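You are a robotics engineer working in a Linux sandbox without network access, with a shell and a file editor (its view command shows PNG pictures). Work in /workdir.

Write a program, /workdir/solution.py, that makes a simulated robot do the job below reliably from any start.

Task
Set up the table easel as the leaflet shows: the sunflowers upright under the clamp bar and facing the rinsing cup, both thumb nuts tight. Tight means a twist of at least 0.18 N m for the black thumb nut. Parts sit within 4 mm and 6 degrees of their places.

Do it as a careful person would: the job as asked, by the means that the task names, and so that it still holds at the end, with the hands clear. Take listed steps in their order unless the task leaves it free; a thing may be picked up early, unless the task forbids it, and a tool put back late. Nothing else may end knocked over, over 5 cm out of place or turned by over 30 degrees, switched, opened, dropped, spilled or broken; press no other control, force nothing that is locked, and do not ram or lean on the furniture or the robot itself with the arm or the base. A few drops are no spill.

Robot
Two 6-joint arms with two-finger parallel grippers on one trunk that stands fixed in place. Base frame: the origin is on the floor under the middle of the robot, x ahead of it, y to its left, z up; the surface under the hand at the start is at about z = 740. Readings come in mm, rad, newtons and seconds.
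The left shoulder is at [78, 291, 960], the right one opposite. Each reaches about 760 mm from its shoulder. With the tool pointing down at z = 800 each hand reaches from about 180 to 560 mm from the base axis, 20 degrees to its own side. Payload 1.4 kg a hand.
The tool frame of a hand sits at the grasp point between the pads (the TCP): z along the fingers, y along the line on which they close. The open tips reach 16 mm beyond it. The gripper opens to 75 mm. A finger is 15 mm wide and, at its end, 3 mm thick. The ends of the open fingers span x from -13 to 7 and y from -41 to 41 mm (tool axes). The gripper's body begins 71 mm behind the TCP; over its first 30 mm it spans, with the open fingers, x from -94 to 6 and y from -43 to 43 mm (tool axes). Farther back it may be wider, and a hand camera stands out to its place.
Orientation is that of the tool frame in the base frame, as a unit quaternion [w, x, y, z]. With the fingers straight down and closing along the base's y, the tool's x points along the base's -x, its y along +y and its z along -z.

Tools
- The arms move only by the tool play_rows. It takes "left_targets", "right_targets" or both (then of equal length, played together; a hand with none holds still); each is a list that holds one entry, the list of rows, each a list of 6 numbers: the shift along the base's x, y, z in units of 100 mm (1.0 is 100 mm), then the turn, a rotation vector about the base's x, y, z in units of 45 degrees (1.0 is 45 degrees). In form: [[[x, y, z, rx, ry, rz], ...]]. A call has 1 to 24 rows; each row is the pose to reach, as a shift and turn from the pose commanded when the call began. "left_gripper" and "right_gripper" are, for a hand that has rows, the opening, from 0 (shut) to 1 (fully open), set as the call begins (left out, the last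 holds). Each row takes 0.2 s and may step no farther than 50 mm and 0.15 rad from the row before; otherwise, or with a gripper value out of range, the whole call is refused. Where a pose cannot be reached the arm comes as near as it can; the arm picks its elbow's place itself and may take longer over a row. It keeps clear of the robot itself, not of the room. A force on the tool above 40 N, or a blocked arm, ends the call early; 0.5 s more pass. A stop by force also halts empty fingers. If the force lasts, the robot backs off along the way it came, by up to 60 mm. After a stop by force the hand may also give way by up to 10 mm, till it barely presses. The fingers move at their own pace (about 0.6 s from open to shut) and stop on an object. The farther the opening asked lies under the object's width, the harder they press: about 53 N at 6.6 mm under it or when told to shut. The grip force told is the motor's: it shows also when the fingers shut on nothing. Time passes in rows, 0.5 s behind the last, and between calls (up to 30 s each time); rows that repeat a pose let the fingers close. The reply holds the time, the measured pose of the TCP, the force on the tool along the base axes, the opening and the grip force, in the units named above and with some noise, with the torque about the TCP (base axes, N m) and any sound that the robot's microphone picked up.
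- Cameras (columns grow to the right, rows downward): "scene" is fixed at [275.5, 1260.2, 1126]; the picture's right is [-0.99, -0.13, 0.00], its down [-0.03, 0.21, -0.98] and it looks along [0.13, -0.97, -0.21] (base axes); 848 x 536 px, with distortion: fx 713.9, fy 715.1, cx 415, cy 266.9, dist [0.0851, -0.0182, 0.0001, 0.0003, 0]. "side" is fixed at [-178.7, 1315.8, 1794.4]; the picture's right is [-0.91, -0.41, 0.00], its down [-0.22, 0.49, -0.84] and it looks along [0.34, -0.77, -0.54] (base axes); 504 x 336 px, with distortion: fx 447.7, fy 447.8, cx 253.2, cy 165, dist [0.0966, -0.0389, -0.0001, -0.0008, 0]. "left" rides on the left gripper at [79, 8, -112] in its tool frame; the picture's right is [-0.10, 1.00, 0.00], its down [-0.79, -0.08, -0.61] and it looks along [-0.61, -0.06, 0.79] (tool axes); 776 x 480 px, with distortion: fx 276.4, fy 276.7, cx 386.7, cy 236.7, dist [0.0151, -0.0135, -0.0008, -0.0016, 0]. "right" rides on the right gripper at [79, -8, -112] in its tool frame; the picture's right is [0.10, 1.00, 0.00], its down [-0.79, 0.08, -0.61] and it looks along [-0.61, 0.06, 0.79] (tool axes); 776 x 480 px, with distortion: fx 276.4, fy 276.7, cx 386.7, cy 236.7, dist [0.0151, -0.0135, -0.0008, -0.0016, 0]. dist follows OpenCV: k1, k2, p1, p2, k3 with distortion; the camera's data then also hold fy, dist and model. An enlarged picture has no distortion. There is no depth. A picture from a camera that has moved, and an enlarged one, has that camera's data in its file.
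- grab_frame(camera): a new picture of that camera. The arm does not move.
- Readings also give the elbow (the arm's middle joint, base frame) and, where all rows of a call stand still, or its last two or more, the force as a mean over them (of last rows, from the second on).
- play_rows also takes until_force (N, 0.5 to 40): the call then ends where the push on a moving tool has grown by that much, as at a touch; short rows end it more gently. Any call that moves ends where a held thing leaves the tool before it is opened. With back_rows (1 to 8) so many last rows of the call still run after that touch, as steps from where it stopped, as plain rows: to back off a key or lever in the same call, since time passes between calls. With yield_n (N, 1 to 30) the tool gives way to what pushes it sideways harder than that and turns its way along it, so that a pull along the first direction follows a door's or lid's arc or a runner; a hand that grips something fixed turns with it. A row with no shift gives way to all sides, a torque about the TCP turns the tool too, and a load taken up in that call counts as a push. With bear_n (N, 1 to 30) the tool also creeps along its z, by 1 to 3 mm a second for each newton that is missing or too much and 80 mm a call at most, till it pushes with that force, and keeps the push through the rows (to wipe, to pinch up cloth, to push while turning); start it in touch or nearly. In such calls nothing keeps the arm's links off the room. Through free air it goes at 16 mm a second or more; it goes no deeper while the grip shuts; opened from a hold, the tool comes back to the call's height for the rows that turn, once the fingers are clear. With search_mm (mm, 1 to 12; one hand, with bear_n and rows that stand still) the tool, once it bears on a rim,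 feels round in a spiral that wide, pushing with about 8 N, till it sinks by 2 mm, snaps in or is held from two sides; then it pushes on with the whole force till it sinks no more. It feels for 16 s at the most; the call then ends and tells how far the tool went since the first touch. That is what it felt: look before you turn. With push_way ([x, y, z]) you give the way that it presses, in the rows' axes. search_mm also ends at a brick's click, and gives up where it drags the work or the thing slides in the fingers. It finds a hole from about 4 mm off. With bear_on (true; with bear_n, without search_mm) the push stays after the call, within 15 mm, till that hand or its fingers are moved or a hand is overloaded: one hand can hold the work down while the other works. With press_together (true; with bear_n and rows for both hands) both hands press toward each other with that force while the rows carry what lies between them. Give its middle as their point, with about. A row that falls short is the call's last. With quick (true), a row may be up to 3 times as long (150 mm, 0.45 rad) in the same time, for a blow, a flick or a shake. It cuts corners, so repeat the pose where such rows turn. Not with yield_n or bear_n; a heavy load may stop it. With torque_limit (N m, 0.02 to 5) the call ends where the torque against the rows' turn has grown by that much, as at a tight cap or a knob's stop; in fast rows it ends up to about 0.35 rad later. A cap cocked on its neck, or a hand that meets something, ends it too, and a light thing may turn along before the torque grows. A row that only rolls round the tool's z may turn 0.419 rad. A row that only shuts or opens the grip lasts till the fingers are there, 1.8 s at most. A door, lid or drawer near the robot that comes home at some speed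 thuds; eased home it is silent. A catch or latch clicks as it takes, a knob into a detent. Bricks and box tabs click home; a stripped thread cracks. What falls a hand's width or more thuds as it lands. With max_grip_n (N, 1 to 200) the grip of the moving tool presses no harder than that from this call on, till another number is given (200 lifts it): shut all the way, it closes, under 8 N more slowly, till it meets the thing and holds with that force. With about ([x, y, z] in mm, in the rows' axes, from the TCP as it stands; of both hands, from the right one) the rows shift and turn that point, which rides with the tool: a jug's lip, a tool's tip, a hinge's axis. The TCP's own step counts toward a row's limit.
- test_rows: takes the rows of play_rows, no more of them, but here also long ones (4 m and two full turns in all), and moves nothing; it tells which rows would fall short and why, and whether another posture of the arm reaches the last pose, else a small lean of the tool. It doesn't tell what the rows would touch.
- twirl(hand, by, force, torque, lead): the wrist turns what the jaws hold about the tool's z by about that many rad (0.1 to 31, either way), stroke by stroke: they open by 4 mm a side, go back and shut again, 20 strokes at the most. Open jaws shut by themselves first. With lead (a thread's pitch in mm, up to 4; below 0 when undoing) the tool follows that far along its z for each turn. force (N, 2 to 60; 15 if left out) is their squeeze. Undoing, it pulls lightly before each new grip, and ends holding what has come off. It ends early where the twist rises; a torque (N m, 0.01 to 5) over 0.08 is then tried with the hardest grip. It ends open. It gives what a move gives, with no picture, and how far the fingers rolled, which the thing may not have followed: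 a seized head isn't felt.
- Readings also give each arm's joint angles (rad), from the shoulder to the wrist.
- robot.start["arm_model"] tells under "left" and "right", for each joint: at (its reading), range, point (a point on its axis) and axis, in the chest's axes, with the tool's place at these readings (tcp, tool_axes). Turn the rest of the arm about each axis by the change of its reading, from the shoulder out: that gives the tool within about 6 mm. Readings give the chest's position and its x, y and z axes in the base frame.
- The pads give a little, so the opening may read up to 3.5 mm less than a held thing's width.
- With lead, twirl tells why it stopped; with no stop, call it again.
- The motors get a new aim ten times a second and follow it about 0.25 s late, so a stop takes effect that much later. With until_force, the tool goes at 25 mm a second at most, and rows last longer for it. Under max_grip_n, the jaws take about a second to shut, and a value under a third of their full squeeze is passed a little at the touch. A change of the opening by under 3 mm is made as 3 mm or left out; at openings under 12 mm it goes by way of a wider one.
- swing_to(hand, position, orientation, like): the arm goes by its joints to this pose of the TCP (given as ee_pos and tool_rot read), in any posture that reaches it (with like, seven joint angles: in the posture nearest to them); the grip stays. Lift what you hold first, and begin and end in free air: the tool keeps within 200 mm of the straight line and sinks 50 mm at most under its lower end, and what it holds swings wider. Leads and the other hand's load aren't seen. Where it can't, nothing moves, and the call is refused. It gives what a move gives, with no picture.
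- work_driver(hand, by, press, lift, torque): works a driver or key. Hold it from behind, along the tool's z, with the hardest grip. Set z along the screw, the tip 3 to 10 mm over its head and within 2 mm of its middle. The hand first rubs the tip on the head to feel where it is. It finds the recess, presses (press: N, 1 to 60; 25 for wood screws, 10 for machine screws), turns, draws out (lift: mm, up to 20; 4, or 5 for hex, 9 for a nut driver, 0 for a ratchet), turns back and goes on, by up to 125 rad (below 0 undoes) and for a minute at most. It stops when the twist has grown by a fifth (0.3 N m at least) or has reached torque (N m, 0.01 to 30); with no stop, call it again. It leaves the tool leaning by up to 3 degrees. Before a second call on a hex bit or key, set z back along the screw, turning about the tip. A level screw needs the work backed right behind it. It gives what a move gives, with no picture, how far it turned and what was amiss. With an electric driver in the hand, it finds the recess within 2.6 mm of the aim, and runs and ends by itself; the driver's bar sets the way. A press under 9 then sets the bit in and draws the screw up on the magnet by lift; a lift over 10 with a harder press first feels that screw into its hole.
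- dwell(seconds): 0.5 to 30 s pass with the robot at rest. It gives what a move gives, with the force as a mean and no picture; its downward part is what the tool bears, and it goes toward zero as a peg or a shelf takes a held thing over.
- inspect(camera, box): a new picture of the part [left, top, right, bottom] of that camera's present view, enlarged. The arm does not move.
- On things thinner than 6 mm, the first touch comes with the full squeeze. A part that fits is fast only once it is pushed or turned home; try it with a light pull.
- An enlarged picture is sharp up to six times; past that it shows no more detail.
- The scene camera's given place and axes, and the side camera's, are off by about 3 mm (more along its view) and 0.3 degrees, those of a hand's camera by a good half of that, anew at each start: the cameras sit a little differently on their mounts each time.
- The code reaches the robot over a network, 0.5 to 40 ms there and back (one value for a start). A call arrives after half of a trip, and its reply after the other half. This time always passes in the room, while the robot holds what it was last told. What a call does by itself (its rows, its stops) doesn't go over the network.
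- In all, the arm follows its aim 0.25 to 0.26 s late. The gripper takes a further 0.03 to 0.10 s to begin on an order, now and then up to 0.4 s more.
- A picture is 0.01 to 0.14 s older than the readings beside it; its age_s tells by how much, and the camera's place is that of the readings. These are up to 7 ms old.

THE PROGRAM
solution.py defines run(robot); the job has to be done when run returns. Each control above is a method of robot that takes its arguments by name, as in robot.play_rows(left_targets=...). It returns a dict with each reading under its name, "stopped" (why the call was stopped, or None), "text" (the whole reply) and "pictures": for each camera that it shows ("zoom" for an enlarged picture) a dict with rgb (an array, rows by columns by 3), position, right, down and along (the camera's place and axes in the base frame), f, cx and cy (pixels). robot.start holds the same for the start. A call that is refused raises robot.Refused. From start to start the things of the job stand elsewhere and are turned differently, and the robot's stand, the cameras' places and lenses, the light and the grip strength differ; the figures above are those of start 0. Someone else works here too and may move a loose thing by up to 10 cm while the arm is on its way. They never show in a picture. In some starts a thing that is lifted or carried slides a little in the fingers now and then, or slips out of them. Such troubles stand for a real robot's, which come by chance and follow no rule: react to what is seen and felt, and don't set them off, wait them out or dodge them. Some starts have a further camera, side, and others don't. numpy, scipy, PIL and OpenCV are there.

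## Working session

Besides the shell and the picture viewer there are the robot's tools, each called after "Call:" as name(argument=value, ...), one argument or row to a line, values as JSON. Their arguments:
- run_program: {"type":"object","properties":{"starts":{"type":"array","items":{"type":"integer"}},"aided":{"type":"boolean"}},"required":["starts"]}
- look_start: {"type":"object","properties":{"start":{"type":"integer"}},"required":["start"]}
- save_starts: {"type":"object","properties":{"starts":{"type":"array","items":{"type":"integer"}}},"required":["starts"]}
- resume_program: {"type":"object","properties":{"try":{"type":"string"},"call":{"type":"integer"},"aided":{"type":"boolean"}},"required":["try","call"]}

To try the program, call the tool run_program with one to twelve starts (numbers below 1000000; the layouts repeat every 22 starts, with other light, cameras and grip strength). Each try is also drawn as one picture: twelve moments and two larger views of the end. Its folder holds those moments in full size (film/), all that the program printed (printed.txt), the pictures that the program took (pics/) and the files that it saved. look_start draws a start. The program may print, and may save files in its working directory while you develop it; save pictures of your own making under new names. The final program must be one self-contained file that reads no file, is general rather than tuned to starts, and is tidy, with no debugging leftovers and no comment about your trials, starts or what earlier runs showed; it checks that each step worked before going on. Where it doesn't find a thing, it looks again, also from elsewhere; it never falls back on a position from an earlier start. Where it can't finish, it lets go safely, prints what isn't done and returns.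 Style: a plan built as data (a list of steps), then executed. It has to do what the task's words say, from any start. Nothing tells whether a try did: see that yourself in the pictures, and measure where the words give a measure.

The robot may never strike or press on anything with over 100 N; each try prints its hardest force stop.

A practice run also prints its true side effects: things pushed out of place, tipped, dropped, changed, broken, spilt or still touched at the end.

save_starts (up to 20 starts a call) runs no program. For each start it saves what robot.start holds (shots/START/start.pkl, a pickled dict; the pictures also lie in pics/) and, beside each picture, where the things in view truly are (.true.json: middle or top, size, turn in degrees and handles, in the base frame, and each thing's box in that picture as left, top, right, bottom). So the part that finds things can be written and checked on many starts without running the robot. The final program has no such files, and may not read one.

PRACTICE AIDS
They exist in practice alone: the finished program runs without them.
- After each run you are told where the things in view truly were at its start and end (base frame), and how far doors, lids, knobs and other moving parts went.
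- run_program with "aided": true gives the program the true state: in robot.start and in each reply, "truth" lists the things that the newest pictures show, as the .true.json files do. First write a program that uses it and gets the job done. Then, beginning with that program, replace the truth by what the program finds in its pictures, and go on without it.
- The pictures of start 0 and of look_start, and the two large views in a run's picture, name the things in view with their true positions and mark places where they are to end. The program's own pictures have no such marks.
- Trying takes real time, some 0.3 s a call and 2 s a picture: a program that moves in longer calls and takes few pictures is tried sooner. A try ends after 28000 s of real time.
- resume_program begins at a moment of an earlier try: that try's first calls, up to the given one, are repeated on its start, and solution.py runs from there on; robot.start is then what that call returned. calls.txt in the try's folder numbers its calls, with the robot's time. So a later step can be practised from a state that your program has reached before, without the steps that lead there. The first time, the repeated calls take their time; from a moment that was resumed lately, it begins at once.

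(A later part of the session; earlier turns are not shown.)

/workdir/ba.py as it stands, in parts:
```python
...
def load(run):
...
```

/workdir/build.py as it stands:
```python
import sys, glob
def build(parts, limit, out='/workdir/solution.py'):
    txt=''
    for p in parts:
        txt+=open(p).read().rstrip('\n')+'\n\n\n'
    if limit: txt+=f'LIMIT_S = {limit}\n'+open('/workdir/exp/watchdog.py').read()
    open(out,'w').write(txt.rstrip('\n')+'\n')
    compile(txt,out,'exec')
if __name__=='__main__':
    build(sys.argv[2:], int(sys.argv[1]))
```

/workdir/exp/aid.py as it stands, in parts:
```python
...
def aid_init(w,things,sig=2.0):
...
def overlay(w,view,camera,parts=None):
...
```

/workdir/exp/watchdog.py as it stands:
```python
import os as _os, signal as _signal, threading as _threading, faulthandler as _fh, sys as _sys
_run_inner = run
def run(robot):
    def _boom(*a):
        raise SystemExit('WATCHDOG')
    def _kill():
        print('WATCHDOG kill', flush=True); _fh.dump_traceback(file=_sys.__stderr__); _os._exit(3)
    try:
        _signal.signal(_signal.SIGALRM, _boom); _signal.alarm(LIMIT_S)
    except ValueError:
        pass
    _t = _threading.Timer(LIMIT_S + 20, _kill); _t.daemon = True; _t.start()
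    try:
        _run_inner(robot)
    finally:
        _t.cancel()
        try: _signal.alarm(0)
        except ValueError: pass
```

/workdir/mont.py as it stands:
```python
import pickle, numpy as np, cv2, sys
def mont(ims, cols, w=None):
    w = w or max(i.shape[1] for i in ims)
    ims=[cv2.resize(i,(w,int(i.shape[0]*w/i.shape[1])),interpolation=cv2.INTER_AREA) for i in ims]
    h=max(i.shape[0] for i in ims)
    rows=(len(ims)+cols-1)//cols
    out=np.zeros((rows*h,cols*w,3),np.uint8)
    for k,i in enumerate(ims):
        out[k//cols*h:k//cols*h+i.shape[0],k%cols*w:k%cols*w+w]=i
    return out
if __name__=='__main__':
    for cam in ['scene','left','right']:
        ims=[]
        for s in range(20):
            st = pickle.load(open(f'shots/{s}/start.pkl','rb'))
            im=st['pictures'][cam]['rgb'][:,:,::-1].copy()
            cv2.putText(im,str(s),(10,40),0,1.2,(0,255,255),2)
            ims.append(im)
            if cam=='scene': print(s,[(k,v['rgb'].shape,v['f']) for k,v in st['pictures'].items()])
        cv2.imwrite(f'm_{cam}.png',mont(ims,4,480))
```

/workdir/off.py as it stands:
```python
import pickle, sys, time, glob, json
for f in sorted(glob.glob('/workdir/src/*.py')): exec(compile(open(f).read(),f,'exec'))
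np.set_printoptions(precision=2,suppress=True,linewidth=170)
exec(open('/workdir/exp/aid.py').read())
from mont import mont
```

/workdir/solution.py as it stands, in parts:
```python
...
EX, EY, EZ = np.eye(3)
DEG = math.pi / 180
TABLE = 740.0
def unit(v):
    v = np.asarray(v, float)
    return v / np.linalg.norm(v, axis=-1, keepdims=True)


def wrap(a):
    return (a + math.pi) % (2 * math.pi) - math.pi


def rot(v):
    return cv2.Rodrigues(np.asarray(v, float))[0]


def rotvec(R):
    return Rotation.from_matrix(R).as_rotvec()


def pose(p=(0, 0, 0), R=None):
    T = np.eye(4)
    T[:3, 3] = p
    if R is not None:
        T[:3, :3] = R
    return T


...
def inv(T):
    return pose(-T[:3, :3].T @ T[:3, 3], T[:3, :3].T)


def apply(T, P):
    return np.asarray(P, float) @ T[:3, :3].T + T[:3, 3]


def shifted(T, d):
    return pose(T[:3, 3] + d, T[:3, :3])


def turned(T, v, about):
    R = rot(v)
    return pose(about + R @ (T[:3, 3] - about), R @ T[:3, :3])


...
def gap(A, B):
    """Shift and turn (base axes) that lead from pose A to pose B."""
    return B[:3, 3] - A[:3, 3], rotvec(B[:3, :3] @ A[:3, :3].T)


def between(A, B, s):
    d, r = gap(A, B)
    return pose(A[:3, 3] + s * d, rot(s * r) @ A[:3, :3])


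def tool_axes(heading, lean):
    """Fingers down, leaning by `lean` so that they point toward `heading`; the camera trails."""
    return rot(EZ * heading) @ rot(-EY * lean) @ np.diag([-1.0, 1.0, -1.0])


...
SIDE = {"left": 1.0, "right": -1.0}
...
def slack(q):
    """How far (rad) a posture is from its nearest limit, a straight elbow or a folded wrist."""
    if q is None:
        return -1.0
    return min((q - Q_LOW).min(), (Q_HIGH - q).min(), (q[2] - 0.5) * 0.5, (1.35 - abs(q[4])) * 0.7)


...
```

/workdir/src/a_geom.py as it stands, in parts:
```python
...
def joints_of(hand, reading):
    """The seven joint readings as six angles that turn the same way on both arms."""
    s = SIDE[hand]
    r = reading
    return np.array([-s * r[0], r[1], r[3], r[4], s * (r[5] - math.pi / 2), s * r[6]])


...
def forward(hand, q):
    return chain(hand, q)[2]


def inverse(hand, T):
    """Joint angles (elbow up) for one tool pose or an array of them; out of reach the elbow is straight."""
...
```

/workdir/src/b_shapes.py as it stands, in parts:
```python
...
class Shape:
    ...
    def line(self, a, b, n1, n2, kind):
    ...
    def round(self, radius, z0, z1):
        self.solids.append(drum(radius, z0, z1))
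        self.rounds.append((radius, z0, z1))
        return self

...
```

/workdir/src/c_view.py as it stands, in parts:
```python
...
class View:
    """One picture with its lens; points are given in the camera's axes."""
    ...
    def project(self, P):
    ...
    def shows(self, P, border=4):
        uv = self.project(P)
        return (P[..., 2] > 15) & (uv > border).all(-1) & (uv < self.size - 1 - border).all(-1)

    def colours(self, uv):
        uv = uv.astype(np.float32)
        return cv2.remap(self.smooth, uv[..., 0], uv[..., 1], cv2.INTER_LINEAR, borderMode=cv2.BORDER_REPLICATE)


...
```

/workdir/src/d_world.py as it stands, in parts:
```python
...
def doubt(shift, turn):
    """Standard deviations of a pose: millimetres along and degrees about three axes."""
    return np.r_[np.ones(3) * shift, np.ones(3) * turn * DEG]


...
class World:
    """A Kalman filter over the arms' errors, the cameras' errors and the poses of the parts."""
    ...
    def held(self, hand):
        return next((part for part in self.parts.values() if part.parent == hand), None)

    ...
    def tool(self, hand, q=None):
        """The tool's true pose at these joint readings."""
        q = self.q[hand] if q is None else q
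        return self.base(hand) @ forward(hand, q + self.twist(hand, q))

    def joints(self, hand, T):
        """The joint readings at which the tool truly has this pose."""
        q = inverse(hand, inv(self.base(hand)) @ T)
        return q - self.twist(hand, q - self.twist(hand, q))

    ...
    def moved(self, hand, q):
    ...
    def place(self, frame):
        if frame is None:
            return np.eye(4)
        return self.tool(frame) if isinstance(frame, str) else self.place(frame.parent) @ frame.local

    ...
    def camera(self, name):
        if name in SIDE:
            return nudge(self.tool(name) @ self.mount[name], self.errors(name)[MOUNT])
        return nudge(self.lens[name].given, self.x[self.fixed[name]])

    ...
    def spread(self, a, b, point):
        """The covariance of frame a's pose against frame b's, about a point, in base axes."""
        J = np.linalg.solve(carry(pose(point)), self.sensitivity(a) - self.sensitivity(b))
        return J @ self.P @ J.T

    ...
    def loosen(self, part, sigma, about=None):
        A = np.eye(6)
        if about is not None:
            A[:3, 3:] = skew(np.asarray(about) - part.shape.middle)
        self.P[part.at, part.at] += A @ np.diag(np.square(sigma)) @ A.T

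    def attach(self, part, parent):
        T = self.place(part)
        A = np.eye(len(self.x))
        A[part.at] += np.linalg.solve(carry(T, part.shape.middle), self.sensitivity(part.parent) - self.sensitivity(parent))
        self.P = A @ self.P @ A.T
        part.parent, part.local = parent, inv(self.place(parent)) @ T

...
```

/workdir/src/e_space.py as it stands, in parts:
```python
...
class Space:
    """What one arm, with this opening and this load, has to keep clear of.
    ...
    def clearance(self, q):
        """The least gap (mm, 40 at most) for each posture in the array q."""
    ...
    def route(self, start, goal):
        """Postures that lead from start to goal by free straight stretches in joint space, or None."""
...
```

```bash
cd /workdir; cat > t1.py <<'EOF'
exec(open('/workdir/off.py').read())
L=pickle.load(open('runs/006_start5/log.pkl','rb')); w=World(L['start'])
out=[]
for l in L['log']:
    if l['kind']=='scenezoom': continue
    h=l['hand']; q=joints_of(h,l['read'][h+'_joint angles']); v=View(l['pic'])
    T=forward(h,q); q2=inverse(h,v.given@inv(w.mount[h]))
    out.append(np.r_[l['kind']=='zoom',T[:3,3]-l['read'][h+'_ee_pos'],(q2-q)/DEG,l['pic'].get('age_s',0)])
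out=np.array(out); print(out[:8]); print(out[out[:,0]==0].std(0), out[out[:,0]==1].std(0), out.mean(0))
print({k:(v if k!='rgb' else v.shape) for k,v in l['pic'].items()})
print(l['read'].keys())
EOF
python3 t1.py
```

```text
[[ 0.    0.07  0.   -0.01  0.17  0.22 -0.18 -0.13 -0.07 -0.18  0.1 ]
 [ 1.    0.07  0.   -0.01  0.16  0.25 -0.18 -0.13 -0.06 -0.17  0.08]
 [ 0.   -0.12  0.61 -0.16  0.18  0.26 -0.19 -0.19 -0.22 -0.12  0.1 ]
 [ 1.   -0.12  0.61 -0.16  0.16  0.25 -0.18 -0.17 -0.2  -0.1   0.1 ]
 [ 0.    0.47  0.29  0.08 -0.02  0.25 -0.43  0.23 -0.15 -0.02  0.09]
 [ 1.    0.47  0.29  0.08 -0.02  0.27 -0.42  0.23 -0.15 -0.02  0.08]
 [ 0.    0.3  -0.35  0.47 -0.02  0.15 -0.12  0.08 -0.1   0.03  0.08]
 [ 1.    0.3  -0.35  0.47 -0.03  0.15 -0.14  0.1  -0.1   0.03  0.08]]
[0.   0.25 0.25 0.27 0.08 0.1  0.14 0.09 0.1  0.08 0.01] [0.   0.25 0.25 0.27 0.08 0.11 0.14 0.09 0.1  0.08 0.01] [ 0.5   0.05 -0.07 -0.06  0.02  0.1  -0.14  0.04 -0.02  0.    0.09]
{'position': array([ 248.1, -420.6, 1073.2]), 'right': array([-0.37,  0.93,  0.03]), 'down': array([0.42, 0.13, 0.9 ]), 'along': array([ 0.83,  0.35, -0.44]), 'f': 931.6, 'cx': -122.4, 'cy': 599.1, 'age_s': 0.093, 'rgb': (481, 776, 3)}
dict_keys(['stopped', 'time', 'left_ee_pos', 'left_tool_rot', 'left_contact_force', 'left_ft_torque', 'left_width', 'left_grasp_force', 'left_joint angles', 'left_elbow', 'right_ee_pos', 'right_tool_rot', 'right_contact_force', 'right_ft_torque', 'right_width', 'right_grasp_force', 'right_joint angles', 'right_elbow', "right joints allow a turn about the tool's z of", 'chest position', 'chest axes', 'truth'])
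```

```bash
cd /workdir; cat > src/f_rig.py <<'EOF'
# ---------------------------------------------------------------- moving and looking

ROW_SHIFT, ROW_TURN, ROWS = 49.0, 0.147, 24
FRICTION = np.array([0.25, 0.7, 0.6, 0.65, 0.47, 0.4]) * DEG


class Setback(Exception):
    """Something did not work out."""


class Drive:
    """Keeps, for one arm, the commanded pose and how far each joint trails its command."""

    def __init__(self, hand, q):
        self.hand, self.aim = hand, forward(hand, q)
        self.way, self.wanted = np.zeros(6), q
        self.lead = np.column_stack([np.zeros(6), FRICTION])
        self.spread = np.array([np.diag([0.5 * DEG, 0.2 * DEG]) ** 2] * 6)

    def command(self, path, way):
        """The commanded poses that drag the joints along a path, and the ways in which they last move."""
        commands, last = [], path[0].copy()
        way = way.copy()
        for q in path[1:]:
            moving = np.abs(q - last) > 0.02 * DEG
            way[moving], last[moving] = np.sign(q - last)[moving], q[moving]
            commands.append(q + self.lead[:, 0] + way * self.lead[:, 1])
        return forward(self.hand, np.array(commands)), way

    def learn(self, before, q):
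        trail, travel = inverse(self.hand, self.aim) - q, min(np.linalg.norm(q - before), 1.0)
        for k in np.flatnonzero(self.way):
            self.spread[k] += np.diag([0.4 * DEG, 0.2 * DEG]) ** 2 * (travel + 0.01)
            h = np.array([1.0, self.way[k]])
            gain = self.spread[k] @ h / (h @ self.spread[k] @ h + (0.03 * DEG) ** 2)
            self.lead[k] += gain * (trail[k] - h @ self.lead[k])
            self.spread[k] -= np.outer(gain, h @ self.spread[k])
        self.lead[:, 1] = np.clip(self.lead[:, 1], 0.3 * FRICTION, 2.5 * FRICTION)

    def reset(self, q):
        """After a stop the command is only known to lie near the arm."""
        self.aim, self.way = forward(self.hand, q), np.zeros(6)
        self.lead[:, 0] = 0.0
        self.spread[:, 0, 0] += (0.7 * DEG) ** 2


class Rig:
    def __init__(self, robot, world):
        self.robot, self.world, self.reply = robot, world, robot.start
        self.drives = {hand: Drive(hand, world.q[hand]) for hand in SIDE}

    def read(self, reply):
        self.reply = reply
        for hand in SIDE:
            turn = forward(hand, joints_of(hand, reply[hand + "_joint angles"]))[:3, :3]
            self.world.moved(hand, inverse(hand, pose(reply[hand + "_ee_pos"], turn)))
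            self.world.opening[hand] = reply[hand + "_width"]
        return reply.get("stopped")

    def play(self, hand, poses, opening=None, **options):
        """Send commanded poses as rows; tells why the robot stopped early, if it did."""
        drive, steps = self.drives[hand], []
        for A, B in zip([drive.aim, *poses], poses):
            d, r = gap(A, B)
            n = int(max(np.linalg.norm(d) / ROW_SHIFT, np.linalg.norm(r) / ROW_TURN)) + 1
            steps += [between(A, B, k / n) for k in range(1, n + 1)]
        if opening is not None:
            options[hand + "_gripper"] = float(np.clip(opening / 75.0, 0.0, 1.0))
        for first in range(0, len(steps), ROWS):
            rows = [np.r_[d / 100, r / (45 * DEG)].tolist() for d, r in (gap(drive.aim, T) for T in steps[first:first + ROWS])]
            stopped = self.read(self.robot.play_rows(**{hand + "_targets": [rows]}, **options))
            drive.aim = steps[first:first + ROWS][-1]
            if stopped or "bear_n" in options:
                drive.reset(self.world.q[hand])
                return stopped
        return None

    def follow(self, hand, postures, pace=1.0, **options):
        """Move through the postures, at a share of the top speed and gently at both ends."""
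        drive, before = self.drives[hand], self.world.q[hand]
        corners = [before, *postures]
        fine = np.vstack([before] + [np.linspace(a, b, int(np.abs(b - a).max() / 0.02) + 2)[1:]
                                     for a, b in zip(corners, corners[1:])])
        T = forward(hand, fine)
        turns = np.arccos(np.clip(((T[1:, :3, :3] * T[:-1, :3, :3]).sum((1, 2)) - 1) / 2, -1, 1))
        shifts = np.linalg.norm(np.diff(T[:, :3, 3], axis=0), axis=1)
        length = np.r_[0.0, np.cumsum(np.maximum(shifts / 42.0, turns / 0.125) + 1e-9)] / pace
        count = int(length[-1] + 1.9) if length[-1] > 0.3 else 1
        speeds = np.minimum(np.minimum(np.arange(count) + 1.0, count - np.arange(count) - 0.4) / 2, 1.0)
        times = np.r_[0.0, np.cumsum(speeds)] / speeds.sum() * length[-1]
        path = np.column_stack([np.interp(times, length, column) for column in fine.T])
        poses, drive.way = drive.command(path, drive.way)
        stopped = self.play(hand, poses, **options)
        if not stopped:
            drive.learn(before, self.world.q[hand])
        return stopped

    def slide(self, hand, *targets, pace=0.6, **options):
        """Move the tool on straight lines through true poses."""
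        poses = []
        for A, B in zip([self.world.tool(hand), *targets], targets):
            d, r = gap(A, B)
            n = int(max(np.linalg.norm(d) / 12.0, np.linalg.norm(r) / 0.06)) + 1
            poses += [between(A, B, k / n) for k in range(1, n + 1)]
        return self.follow(hand, self.world.joints(hand, np.array(poses)), pace, **options)

    def settle(self, hand, T, point, shift=0.4, turn=0.4, tries=5):
        """Bring the tool to a pose so that a point fixed to it is within `shift` mm sideways; tells how far off it is."""
        for attempt in range(tries + 1):
            now = self.world.tool(hand)
            miss = apply(now @ inv(T), point) - point
            off = max(np.linalg.norm(miss * (1, 1, 0.4)), np.linalg.norm(gap(now, T)[1]) / DEG * shift / turn)
            if off < shift or attempt == tries or self.slide(hand, T, pace=0.3):
                return off

    def grip(self, hand, opening, rows=1, **options):
        return self.play(hand, [self.drives[hand].aim] * rows, opening, **options)

    def picture(self, camera, box=None):
        if box is None:
            picture = self.robot.grab_frame(camera=camera)["pictures"][camera]
        else:
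            picture = self.robot.inspect(camera=camera, box=box)["pictures"]["zoom"]
        return View(picture)

    def look(self, camera, points=None, parts=None):
        """Take a picture, enlarged around the points if any are given, and learn from it."""
        box = None if points is None else self.world.lens[camera].box(apply(inv(self.world.camera(camera)), points))
        if points is not None and box is None:
            return {}
        return self.world.see(self.picture(camera, box), camera, parts)
EOF
python3 - <<'EOF'
p='/workdir/src/c_view.py'; s=open(p).read()
s=s.replace('''    def colours(self, uv):''','''    def box(self, P):
        """The part of the picture that takes in the points, or None if they lie outside it."""
        if not self.shows(P, -20).any():
            return None
        uv = np.clip(self.project(P[P[:, 2] > 15]), 0, self.size)
        lo, hi = uv.min(0), uv.max(0)
        size = self.size * np.clip(((hi - lo) / self.size).max(), 1 / 6, 1.0)
        corner = np.clip((lo + hi - size) / 2, 0, self.size - size)
        return [int(v) for v in np.r_[corner, corner + size]]

    def enlarged(self, box):
        """The lens of an enlarged picture of this box, without its pixels."""
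        view, zoom = copy.copy(self), self.size[0] / (box[2] - box[0])
        view.f, view.centre = self.f * zoom, (self.centre - box[:2]) * zoom
        return view

    def colours(self, uv):''')
open(p,'w').write(s)
EOF
cat > exp/dev.py <<'EOF'
import pickle, time
np.set_printoptions(precision=2, suppress=True, linewidth=170)
class Spy:
    def __init__(s, robot, n=0):
        s._r, s.start, s.n, s.truth, s.last = robot, robot.start, n, {}, None
    def __getattr__(s, k):
        f = getattr(s._r, k)
        if not callable(f) or k == 'Refused': return f
        def call(**kw):
            r = f(**kw); s.n += 1; s.last = r
            if r.get('truth'): s.truth = r['truth']
            if r.get('stopped'): print(f'  [{s.n}] {k} stopped:', r['stopped'])
            return r
        return call
def save_state(rig, name, extra=None):
    w = rig.world
    d = dict(x=w.x, P=w.P, q=w.q, play=w.play, mount=w.mount, opening=w.opening, n=rig.robot.n, extra=extra,
             lens={k: {a: b for a, b in v.__dict__.items() if a not in ('rgb', 'smooth')} for k, v in w.lens.items()},
             parts={k: {**{a: b for a, b in p.__dict__.items() if a not in ('shape', 'parent')}, 'parent': ('P', p.parent.name) if isinstance(p.parent, Part) else p.parent} for k, p in w.parts.items()},
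             drives={h: dict(d.__dict__) for h, d in rig.drives.items()}, wextra={k: v for k, v in w.__dict__.items() if k in ('table',)})
    pickle.dump(d, open(name + '.pkl', 'wb')); print(f'## saved {name} at call {rig.robot.n}')
def load_state(robot, path):
    d = pickle.load(open(path, 'rb'))
    w = World(pickle.load(open('/workdir/shots/0/start.pkl', 'rb')))
    for k in ('x', 'P', 'q', 'play', 'mount', 'opening'): setattr(w, k, d[k])
    w.__dict__.update(d.get('wextra', {}))
    w.lens = {}
    for k, v in d['lens'].items():
        w.lens[k] = View.__new__(View); w.lens[k].__dict__.update(v)
    for k, v in d['parts'].items():
        w.parts[k].__dict__.update(v)
        if isinstance(v['parent'], tuple): w.parts[k].parent = w.parts[v['parent'][1]]
    rig = Rig(Spy(robot, d['n']), w)
    for h, v in d['drives'].items(): rig.drives[h].__dict__.update(v)
    return rig, d['extra']
def shot(rig, cam, points, name, parts=None, learn=True):
    w = rig.world
    box = None if points is None else w.lens[cam].box(apply(inv(w.camera(cam)), np.array(points, float)))
    if points is not None and box is None: print('  not in view', cam, name); return
    v = rig.picture(cam, box); r = w.see(v, cam, parts) if learn else {}
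    cv2.imwrite(f'o_{name}.png', overlay(w, v, cam)); cv2.imwrite(f'r_{name}.png', v.rgb[:, :, ::-1])
    print('  shot', name, cam, {k: round(f.found, 2) for k, f in r.items()})
    return r
def cube(c, r): return np.array(c) + r * np.vstack([np.eye(3), -np.eye(3)])
def rel(w, a, b, point=(0, 0, 0)):
    T = inv(w.place(b)) @ w.place(a); s = np.sqrt(np.diag(w.spread(a, b, apply(w.place(a), point))))
    return f'{apply(T, point)} rot {rotvec(T[:3, :3]) / DEG} sd {s[:3]} {s[3:] / DEG}'
def feel(rig, h):
    r = rig.reply; return f"F {np.array(r[h + '_contact_force'])} M {np.array(r[h + '_ft_torque'])} w {r[h + '_width']} g {r[h + '_grasp_force']} t {r['time']}"
def goto(rig, h, T, **kw):
    w = rig.world; p = w.held(h); t = time.time()
    sp = Space(w, h, w.opening[h], [(p.shape, p.local)] if p else [])
    q = w.joints(h, T)
    assert slack(q) > 0, (h, q / DEG)
    way = sp.route(w.q[h], q)
    print(f'  route {h} {None if way is None else len(way)} {time.time() - t:.2f}s clear {sp.clearance(np.array([w.q[h], q]))}')
    assert way is not None
    return rig.follow(h, way[1:], **kw)
def aimcam(w, h, eye, target):
    best = None
    for a in np.arange(0, 2 * math.pi, 0.1):
        z = unit(np.array(target, float) - eye); x = unit(np.cross(z, EZ)); R = np.column_stack([x, np.cross(z, x), z]) @ rot(EZ * a) @ rot(-EX * 0.35)
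        T = pose(eye, R) @ inv(w.mount[h]); q = w.joints(h, T); s = min(slack(q), 0.3) - 0.02 * abs(wrap(a))
        if best is None or s > best[0]: best = (s, T)
    return best[1]
EOF
cat > exp/x1.py <<'EOF'
def run(robot):
    robot = Spy(robot); w = World(robot.start); rig = Rig(robot, w)
    aid_init(w, robot.start['truth']); P = w.parts
    for cam in w.lens: print(cam, {k: round(f.found, 2) for k, f in w.see(w.lens[cam], cam).items()})
    goto(rig, 'right', pose((250, -480, 1000), tool_axes(-0.3, 0.3)))
    post = min((P['post1'], P['post2']), key=lambda p: p.local[1, 3]); foot = P['foot']
    for cam in ('scene', 'side'):
        shot(rig, cam, apply(w.place(foot), foot.shape.corners), cam + 'foot')
    def grasp(z, lean):
        R = rot(-EX * lean) @ np.column_stack([-EZ, EX, -EY]) if w.place(post)[2, 1] > 0 else None
        if R is None: R = rot(EX * lean) @ np.column_stack([-EZ, -EX, EY])
        G = pose((0, 0, z), R) @ pose((1, 0, -8)); T = w.place(post) @ G
        return shifted(T, EZ * (TABLE + 2.5 - apply(T, [(7, 0, 16), (-9, 0, 16)])[:, 2].min()))
    T = grasp(95, 0)
    for lean in (-20, -10, 0, 10): print(lean, grasp(95, lean * DEG)[:3, 2], w.joints('left', grasp(95, lean * DEG)) / DEG, np.linalg.det(T[:3, :3]))
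    lean = -10 * DEG if grasp(95, -10 * DEG)[0, 2] < 0 else 10 * DEG
    goto(rig, 'left', shifted(grasp(95, lean), 110 * EZ), opening=45)
    shot(rig, 'left', None, 'l1')
    rig.slide('left', shifted(grasp(95, lean), 35 * EZ))
    shot(rig, 'left', None, 'l2')
    T = shifted(grasp(95, lean), 25 * EZ)
    rng = np.random.default_rng(0)
    for k in range(5):
        T2 = shifted(turned(T, rng.normal(0, 0.5 * DEG, 3), T[:3, 3]), rng.normal(0, 2, 3)); line = []
        for i in range(5):
            rig.slide('left', T2, pace=0.3); d, r = gap(w.tool('left'), T2)
            line.append(f'{np.linalg.norm(d):.2f}/{np.linalg.norm(r) / DEG:.2f}')
        print('servo', line, rig.drives['left'].lead[:, 0] / DEG, rig.drives['left'].lead[:, 1] / DEG)
    q = w.q['left']; rig.read(robot.dwell(seconds=3)); print('creep', (w.q['left'] - q) / DEG)
    T = grasp(95, lean); rig.slide('left', shifted(T, 3 * EZ), pace=0.3); print(gap(w.tool('left'), shifted(T, 3 * EZ))[0])
    print(rig.settle('left', T, T[:3, 3], 0.7, 0.7), feel(rig, 'left'))
    rig.grip('left', 0); print(feel(rig, 'left'), gap(w.tool('left'), T)[0])
    w.attach(post, 'left'); w.loosen(post, doubt(1.5, 2.0), apply(inv(w.place(post)), T[:3, 3]))
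    rig.slide('left', shifted(T, 60 * EZ)); print(feel(rig, 'left')); print(rel(w, post, 'left', (0, 0, 95)))
    shot(rig, 'left', None, 'l3'); print(rel(w, post, 'left', (0, 0, 95)))
    shot(rig, 'scene', apply(w.place(post), post.shape.corners), 's3'); print(rel(w, post, 'left', (0, 0, 95)))
    save_state(rig, 'held', post.name)
EOF
python3 build.py 600 src/*.py exp/aid.py exp/dev.py exp/x1.py
cat > mock.py <<'EOF'
import pickle, json, glob, time, os, sys
import solution as S, numpy as np
from scipy.spatial.transform import Rotation
class Mock:
    Refused=type('Refused',(Exception,),{})
    def __init__(s,n):
        s.start=pickle.load(open(f'/workdir/shots/{n}/start.pkl','rb'))
        th={}
        for f in glob.glob(f'/workdir/shots/{n}/pics/*.true.json'):
            for t in json.load(open(f))['things']: th[(t['name'],tuple(t['centre']))]=t
        s.start['truth']=list(th.values()); s.n=0; s.rows=0; s.r=dict(s.start,stopped=None,pictures={},text='')
        s.T={h:S.forward(h,S.joints_of(h,s.start[h+'_joint angles'])) for h in S.SIDE}
    def play_rows(s,**k):
        s.n+=1
        for h in S.SIDE:
            if h+'_targets' in k:
                rows=np.array(k[h+'_targets'][0]); s.rows+=len(rows); assert len(rows)<=24
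                r=rows[-1]; T=s.T[h]; s.T[h]=T=S.pose(T[:3,3]+100*r[:3],S.rot(r[3:]*np.pi/4)@T[:3,:3]); q=S.inverse(h,T); sg=S.SIDE[h]
                s.r[h+'_joint angles']=[-sg*q[0],q[1],0,q[2],q[3],sg*q[4]+np.pi/2,sg*q[5]]; s.r[h+'_ee_pos']=list(T[:3,3])
                if h+'_gripper' in k: s.r[h+'_width']=75*k[h+'_gripper']
        return dict(s.r)
    def dwell(s,**k): return dict(s.r)
    def pic(s,c): p=dict(s.start['pictures'][c]); p['rgb']=p['rgb']*0; return p
    def grab_frame(s,camera): s.n+=1; return dict(pictures={camera:s.pic(camera)})
    def inspect(s,camera,box): s.n+=1; return dict(pictures={'zoom':s.pic(camera)})
if __name__=='__main__':
    os.chdir('/tmp')
    for n in map(int,sys.argv[1:]):
        m=Mock(n); t=time.time(); S.run(m); print(n,m.n,m.rows,time.time()-t)
EOF
timeout 100 python3 mock.py 5
```

```text
scene {'foot': 0.95, 'post1': 0.85, 'post2': 0.82, 'ledge': 0.91, 'block': 0.92, 'clamp': 0.83, 'head': 1.0, 'canvas': 0.97, 'cup': 0.98, 'nut1': 0.92, 'nut2': 0.98}
right {'foot': 0.98, 'post1': 0.62, 'post2': 0.89, 'ledge': 0.96, 'block': 0.93, 'clamp': 0.79, 'head': 0.95, 'canvas': 1.0, 'cup': 0.53, 'nut1': 0.95, 'nut2': 0.93}
left {'foot': 0.93, 'post1': 0.65, 'post2': 0.9, 'ledge': 0.94, 'block': 1.0, 'clamp': 0.93, 'head': 1.0, 'canvas': 0.88, 'nut1': 0.98, 'nut2': 0.98}
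side {'foot': 0.88, 'post1': 0.3, 'post2': 0.51, 'ledge': 0.96, 'block': 0.66, 'clamp': 0.66, 'head': 0.55, 'canvas': 1.0, 'cup': 0.39, 'nut1': 0.62, 'nut2': 0.58}
  route right 2 0.01s clear [37.21 40.  ]
  shot scenefoot scene {'foot': 0.0, 'post1': 0.0, 'post2': 0.0, 'ledge': 0.0, 'block': 0.0, 'clamp': 0.0, 'head': 0.0, 'canvas': 0.0, 'cup': 0.0, 'nut1': 0.0, 'nut2': 0.0}
  shot sidefoot side {'foot': 0.0, 'post1': 0.0, 'post2': 0.0, 'ledge': 0.0, 'block': 0.0, 'clamp': 0.0, 'head': 0.0, 'canvas': 0.0, 'cup': 0.0, 'nut1': 0.0, 'nut2': 0.0}
-20 [-0.33  0.07 -0.94] [-29.91  77.97  35.06  85.58  -5.64  17.01] 0.9999999999999998
-10 [-0.17  0.04 -0.98] [-30.9   62.35  62.54  64.05  -2.9   18.79] 0.9999999999999998
0 [-0. -0. -1.] [-32.1   51.95  80.57  46.92   0.25  20.3 ] 0.9999999999999998
10 [ 0.17 -0.04 -0.98] [-33.52  43.51  95.36  31.23   3.84  21.49] 0.9999999999999998
  route left 2 0.01s clear [40.   39.52]
  shot l1 left {'foot': 0.0, 'post1': 0.0, 'post2': 0.0, 'ledge': 0.0, 'block': 0.0, 'clamp': 0.0, 'head': 0.0, 'canvas': 0.0, 'cup': 0.0}
  shot l2 left {'foot': 0.0, 'post1': 0.0, 'post2': 0.0, 'block': 0.0, 'clamp': 0.0, 'head': 0.0, 'cup': 0.0}
servo ['1.96/0.34', '2.36/0.51', '1.78/0.39', '2.14/0.47', '2.02/0.44'] [-0.08 -0.6   0.11  0.08  0.11  0.04] [0.07 0.58 0.18 0.2  0.14 0.12]
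servo ['1.12/0.13', '1.37/0.08', '1.03/0.11', '1.05/0.09', '0.96/0.04'] [-0.08 -0.6   0.11 -0.09  0.07  0.04] [0.07 0.58 0.18 0.2  0.14 0.12]
servo ['6.98/1.08', '0.22/0.19', '0.76/0.22', '0.44/0.22', '0.61/0.22'] [-0.08  0.08 -0.05  0.08 -0.04  0.04] [0.07 0.21 0.18 0.2  0.14 0.12]
servo ['0.60/0.24', '0.74/0.27', '0.44/0.18', '0.62/0.24', '0.56/0.22'] [-0.08 -0.11  0.11 -0.1   0.03 -0.07] [0.08 0.21 0.18 0.2  0.14 0.12]
servo ['0.80/0.26', '0.75/0.29', '0.82/0.19', '0.58/0.22', '0.60/0.22'] [-0.08  0.08 -0.05  0.08 -0.12 -0.07] [0.07 0.21 0.18 0.2  0.14 0.12]
creep [0. 0. 0. 0. 0. 0.]
[ 0.76 -0.35  1.77]
0.4195382788408092 F [ 0.8 -0.2 -0.2] M [-0.01  0.01  0.  ] w 45.0 g 0.1 t 0.0
F [ 0.8 -0.2 -0.2] M [-0.01  0.01  0.  ] w 0.0 g 0.1 t 0.0 [ 0.27 -0.17  0.69]
F [ 0.8 -0.2 -0.2] M [-0.01  0.01  0.  ] w 0.0 g 0.1 t 0.0
[-2.02 -0.12 11.97] rot [ 76.7  -76.56 -64.18] sd [3.65 3.31 3.91] [2.03 2.04 2.02]
  shot l3 left {'foot': 0.0, 'post1': 0.0, 'post2': 0.0, 'ledge': 0.0, 'block': 0.0, 'clamp': 0.0, 'head': 0.0, 'canvas': 0.0, 'cup': 0.0}
[-2.02 -0.12 11.97] rot [ 76.7  -76.56 -64.18] sd [3.65 3.31 3.91] [2.03 2.04 2.02]
  shot s3 scene {'foot': 0.0, 'post1': 0.0, 'post2': 0.0, 'ledge': 0.0, 'clamp': 0.0, 'head': 0.0, 'canvas': 0.0, 'cup': 0.0, 'nut1': 0.0, 'nut2': 0.0}
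[-2.02 -0.12 11.97] rot [ 76.7  -76.56 -64.18] sd [3.65 3.31 3.91] [2.03 2.04 2.02]
## saved held at call 39
5 38 62 0.7318136692047119
```

Call:
run_program(
  starts=[5],
  aided=true,
)

```text
start 5: the program ran to its end; ended at 36 s after 40 calls; force stops 0; side effects: te upright1 is still touched; picture: runs/008_start5/film.png
truly, at the start (base frame, mm): easel foot middle [441.0, -90.0, 760.0], turned 174.0 degrees; easel upright middle [433.0, 66.0, 747.0], turned -102.0 degrees; easel upright middle [511.0, 156.0, 747.0], turned -83.0 degrees; easel ledge middle [312.0, -341.0, 753.0], turned 86.0 degrees; sunflower canvas middle [583.0, -333.0, 811.0], turned -113.0 degrees; dark clamp bar middle [433.0, -291.0, 749.0], turned 118.0 degrees; easel head bar middle [416.0, 250.0, 747.0], turned 19.0 degrees; rinsing cup middle [566.0, 329.0, 765.0], turned 174.0 degrees; black thumb nut middle [317.0, 393.0, 747.0], turned 122.0 degrees; black thumb nut middle [283.0, 308.0, 747.0], turned 92.0 degrees
truly, at the end (base frame, mm): easel foot middle [441.0, -90.0, 760.0], turned 174.0 degrees; easel upright middle [434.0, 66.0, 805.0], turned -102.0 degrees; easel upright middle [511.0, 156.0, 747.0], turned -83.0 degrees; easel ledge middle [312.0, -341.0, 753.0], turned 86.0 degrees; sunflower canvas middle [583.0, -333.0, 811.0], turned -113.0 degrees; dark clamp bar middle [433.0, -291.0, 749.0], turned 118.0 degrees; easel head bar middle [416.0, 250.0, 747.0], turned 19.0 degrees; rinsing cup middle [566.0, 329.0, 765.0], turned 174.0 degrees; black thumb nut middle [317.0, 393.0, 747.0], turned 122.0 degrees; black thumb nut middle [283.0, 308.0, 747.0], turned 92.0 degrees; canvas block middle [583.0, -333.0, 749.0],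 turned -113.0 degrees
8, 'post1': 0.3, 'post2': 0.51, 'ledge': 0.96, 'block': 0.66, 'clamp': 0.66, 'head': 0.55, 'canvas': 1.0, 'cup': 0.39, 'nut1': 0.62, 'nut2': 0.58}
  route right 2 0.01s clear [37.21 40.  ]
  shot scenefoot scene {'foot': 0.99, 'post1': 0.66, 'ledge': 1.0, 'block': 1.0, 'clamp': 0.99}
  shot sidefoot side {'foot': 0.98, 'post1': 0.81, 'clamp': 0.98}
-20 [-0.33  0.07 -0.94] [-29.83  77.9   35.09  85.61  -5.67  17.03] 0.9999999999999999
-10 [-0.17  0.04 -0.98] [-30.82  62.31  62.54  64.11  -2.91  18.82] 0.9999999999999999
0 [-0. -0. -1.] [-32.02  51.91  80.55  47.     0.26  20.34] 0.9999999999999999
10 [ 0.17 -0.04 -0.98] [-33.46  43.47  95.33  31.32   3.87  21.53] 0.9999999999999999
  route left 2 0.01s clear [40.   39.39]
  shot l1 left {'foot': 1.0, 'post1': 0.89, 'post2': 0.45, 'ledge': 0.99, 'block': 0.99, 'clamp': 0.9, 'head': 0.88, 'canvas': 1.0, 'cup': 0.4}
  shot l2 left {'foot': 0.87, 'post1': 1.0, 'post2': 0.78, 'block': 0.97, 'clamp': 0.86, 'head': 0.97, 'canvas': 1.0, 'cup': 0.37}
servo ['7.49/1.14', '3.68/0.48', '0.72/0.08', '1.94/0.22', '1.39/0.20'] [-0.02  0.18 -0.62  0.54 -0.11  0.19] [0.2  0.97 0.25 0.2  0.28 0.21]
servo ['1.96/0.67', '0.84/0.42', '1.47/0.28', '1.19/0.26', '0.67/0.24'] [ 0.04  0.1  -0.48  0.33  0.08 -0.07] [0.24 0.95 0.24 0.25 0.37 0.24]
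servo ['0.93/0.78', '0.42/0.21', '1.93/0.45', '0.86/0.14', '4.02/0.59'] [-0.03 -0.19 -0.15 -0.22  0.   -0.13] [0.19 0.97 0.24 0.53 0.36 0.19]
servo ['3.40/1.21', '3.05/0.85', '2.91/0.21', '1.98/0.11', '1.52/0.43'] [-0.06 -0.12 -0.31  0.12  0.18  0.06] [0.13 1.16 0.39 0.21 0.3  0.3 ]
servo ['1.14/0.39', '1.32/0.24', '1.62/0.21', '1.72/0.38', '1.29/0.18'] [-0.17 -0.45  0.25 -0.39  0.07  0.09] [0.07 1.15 0.38 0.28 0.24 0.25]
creep [ 0.01  0.16 -0.27  0.23  0.   -0.12]
[ 1.68  0.04 -0.99]
0.5343088192045334 F [-5.4  3.3  0.7] M [ 0.03 -0.02  0.  ] w 44.9 g 0.0 t 33.4
F [-0.7  0.3  1.1] M [ 0.02  0.   -0.03] w 17.2 g 52.6 t 34.3 [-0.49  0.41  0.17]
F [ 0.6 -0.7 -3.2] M [-0.09 -0.02  0.02] w 17.2 g 51.6 t 35.6
[-1.24  0.4  12.63] rot [ 76.3  -76.62 -63.74] sd [2.39 2.39 2.53] [2.02 2.02 2.01]
  shot l3 left {'foot': 0.85, 'post1': 1.0, 'post2': 0.56, 'ledge': 1.0, 'block': 0.97, 'clamp': 0.87, 'head': 0.99, 'canvas': 1.0, 'cup': 0.3}
[-1.11  1.7  12.14] rot [ 76.02 -76.42 -63.82] sd [2.3  1.61 2.18] [1.95 1.19 0.26]
  shot s3 scene {'foot': 0.98, 'post1': 0.74, 'post2': 1.0, 'clamp': 0.97}
[-0.61  1.81 12.41] rot [ 75.13 -77.04 -63.  ] sd [1.59 1.55 1.89] [0.42 0.22 0.21]
## saved held at call 40
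```

```bash
cd /workdir; cat > exp/x2.py <<'EOF'
def run(robot):
    robot = Spy(robot); w = World(robot.start); rig = Rig(robot, w); h = 'left'
    log = []
    def rec(qc): log.append(np.r_[rig.reply['time'], qc, w.q[h], rig.reply[h + '_contact_force'], rig.reply[h + '_ft_torque']])
    def cmd(qc, waits, dt=0.5):
        rig.play(h, [forward(h, qc)]); rec(qc)
        for _ in range(waits): rig.read(robot.dwell(seconds=dt)); rec(qc)
    q0 = inverse(h, pose((400, 250, 930), tool_axes(0, 0.5)))
    rig.follow(h, [q0]); one = np.array([1, 1, -1, 1, 1, 1]) * DEG
    cmd(q0, 2)
    s = 3; cmd(q0 + s * one, 4); cmd(q0 + s * one, 3, 3.0)
    for d in (0.1, 0.1, 0.2, 0.2, 0.5): s += d; cmd(q0 + s * one, 3)
    for d in [-0.25] * 10: s += d; cmd(q0 + s * one, 2)
    for d in (-2, 2.5, -2, 1.6, -1.3, 1.0, -0.8, 0.6, -0.4): s += d; cmd(q0 + s * one, 2)
    for d in (3,) + (0.1,) * 8: s += d; cmd(q0 + s * one, 0)
    np.save('log.npy', np.array(log))
EOF
python3 build.py 600 src/*.py exp/aid.py exp/dev.py exp/x2.py; sed -i "s/s.r=dict(s.start,/s.r=dict(s.start,time=0,/" mock.py; timeout 100 python3 mock.py 5
```

```text
5 37 41 0.05659079551696777
```

Call:
run_program(
  starts=[5,6],
  aided=true,
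)

```text
start 5: the program ran to its end; ended at 99 s after 99 calls; force stops 0; side effects: none; picture: runs/009_start5/film.png
truly, at the start (base frame, mm): easel foot middle [441.0, -90.0, 760.0], turned 174.0 degrees; easel upright middle [433.0, 66.0, 747.0], turned -102.0 degrees; easel upright middle [511.0, 156.0, 747.0], turned -83.0 degrees; easel ledge middle [312.0, -341.0, 753.0], turned 86.0 degrees; sunflower canvas middle [583.0, -333.0, 811.0], turned -113.0 degrees; dark clamp bar middle [433.0, -291.0, 749.0], turned 118.0 degrees; easel head bar middle [416.0, 250.0, 747.0], turned 19.0 degrees; rinsing cup middle [566.0, 329.0, 765.0], turned 174.0 degrees; black thumb nut middle [317.0, 393.0, 747.0], turned 122.0 degrees; black thumb nut middle [283.0, 308.0, 747.0], turned 92.0 degrees
truly, at the end (base frame, mm): easel foot middle [441.0, -90.0, 760.0], turned 174.0 degrees; easel upright middle [433.0, 66.0, 747.0], turned -102.0 degrees; easel upright middle [511.0, 156.0, 747.0], turned -83.0 degrees; easel ledge middle [312.0, -341.0, 753.0], turned 86.0 degrees; sunflower canvas middle [583.0, -333.0, 811.0], turned -113.0 degrees; dark clamp bar middle [433.0, -291.0, 749.0], turned 118.0 degrees; easel head bar middle [416.0, 250.0, 747.0], turned 19.0 degrees; rinsing cup middle [566.0, 329.0, 765.0], turned 174.0 degrees; black thumb nut middle [317.0, 393.0, 747.0], turned 122.0 degrees; black thumb nut middle [283.0, 308.0, 747.0], turned 92.0 degrees

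start 6: the program ran to its end; ended at 98 s after 99 calls; force stops 0; side effects: none; picture: runs/009_start6/film.png
truly, at the start (base frame, mm): easel foot middle [407.0, -172.0, 760.0], turned -22.0 degrees; easel upright middle [473.0, 11.0, 747.0], turned -92.0 degrees; easel upright middle [448.0, 62.0, 747.0], turned -91.0 degrees; easel ledge middle [308.0, -459.0, 753.0], turned 86.0 degrees; sunflower canvas middle [537.0, -454.0, 811.0], turned -78.0 degrees; dark clamp bar middle [402.0, -418.0, 749.0], turned -104.0 degrees; easel head bar middle [421.0, 210.0, 747.0], turned -66.0 degrees; rinsing cup middle [550.0, 174.0, 765.0], turned -88.0 degrees; black thumb nut middle [503.0, 344.0, 747.0], turned 130.0 degrees; black thumb nut middle [293.0, 180.0, 747.0], turned 170.0 degrees; black rim ring middle [370.0, 700.0, 748.0], turned -90.0 degrees; canvas block middle [537.0, -454.0, 749.0], turned -78.0 degrees; leaflet middle [746.0, -133.0, 873.0], turned -82.0 degrees
truly, at the end (base frame, mm): easel foot middle [407.0, -172.0, 760.0], turned -22.0 degrees; easel upright middle [473.0, 11.0, 747.0], turned -92.0 degrees; easel upright middle [448.0, 62.0, 747.0], turned -91.0 degrees; easel ledge middle [308.0, -459.0, 753.0], turned 86.0 degrees; sunflower canvas middle [537.0, -454.0, 811.0], turned -78.0 degrees; dark clamp bar middle [402.0, -418.0, 749.0], turned -104.0 degrees; easel head bar middle [421.0, 210.0, 747.0], turned -66.0 degrees; rinsing cup middle [550.0, 174.0, 765.0], turned -88.0 degrees; black thumb nut middle [503.0, 344.0, 747.0], turned 130.0 degrees; black thumb nut middle [293.0, 180.0, 747.0], turned 170.0 degrees; canvas block middle [537.0, -454.0, 749.0], turned -78.0 degrees; leaflet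 middle [746.0, -133.0, 873.0], turned -82.0 degrees
```

```bash
cd /workdir; cat > t2.py <<'EOF'
import numpy as np, cv2
try:
    import matplotlib; matplotlib.use('Agg'); import matplotlib.pyplot as plt; ok=True
except Exception as e: ok=False
print(ok)
W,H=1500,240
im=np.full((H*6,W,3),255,np.uint8)
for s,col in ((5,(200,0,0)),(6,(0,130,0))):
    L=np.load(f'runs/009_start{s}/log.npy'); t=L[:,0]; c=np.degrees(L[:,1:7]-L[0,1:7]); q=np.degrees(L[:,7:13]-L[0,1:7])
    for j in range(6):
        sg=-1 if j==2 else 1
        X=lambda t:int(t/100*W); Y=lambda v:int(j*H+H-10-(v*sg+1)/7*H)
        for i in range(1,len(t)):
            if s==5:
                cv2.line(im,(X(t[i-1]),Y(c[i,j])),(X(t[i]),Y(c[i,j])),(0,0,255),1)
                for v in range(0,6): cv2.line(im,(0,Y(v*sg)),(8,Y(v*sg)),(0,0,0),1)
            cv2.line(im,(X(t[i-1]),Y(q[i-1,j])),(X(t[i]),Y(q[i,j])),col,1); cv2.circle(im,(X(t[i]),Y(q[i,j])),2,col,-1)
cv2.imwrite('v.png',im)
EOF
python3 t2.py
```

```text
False
```

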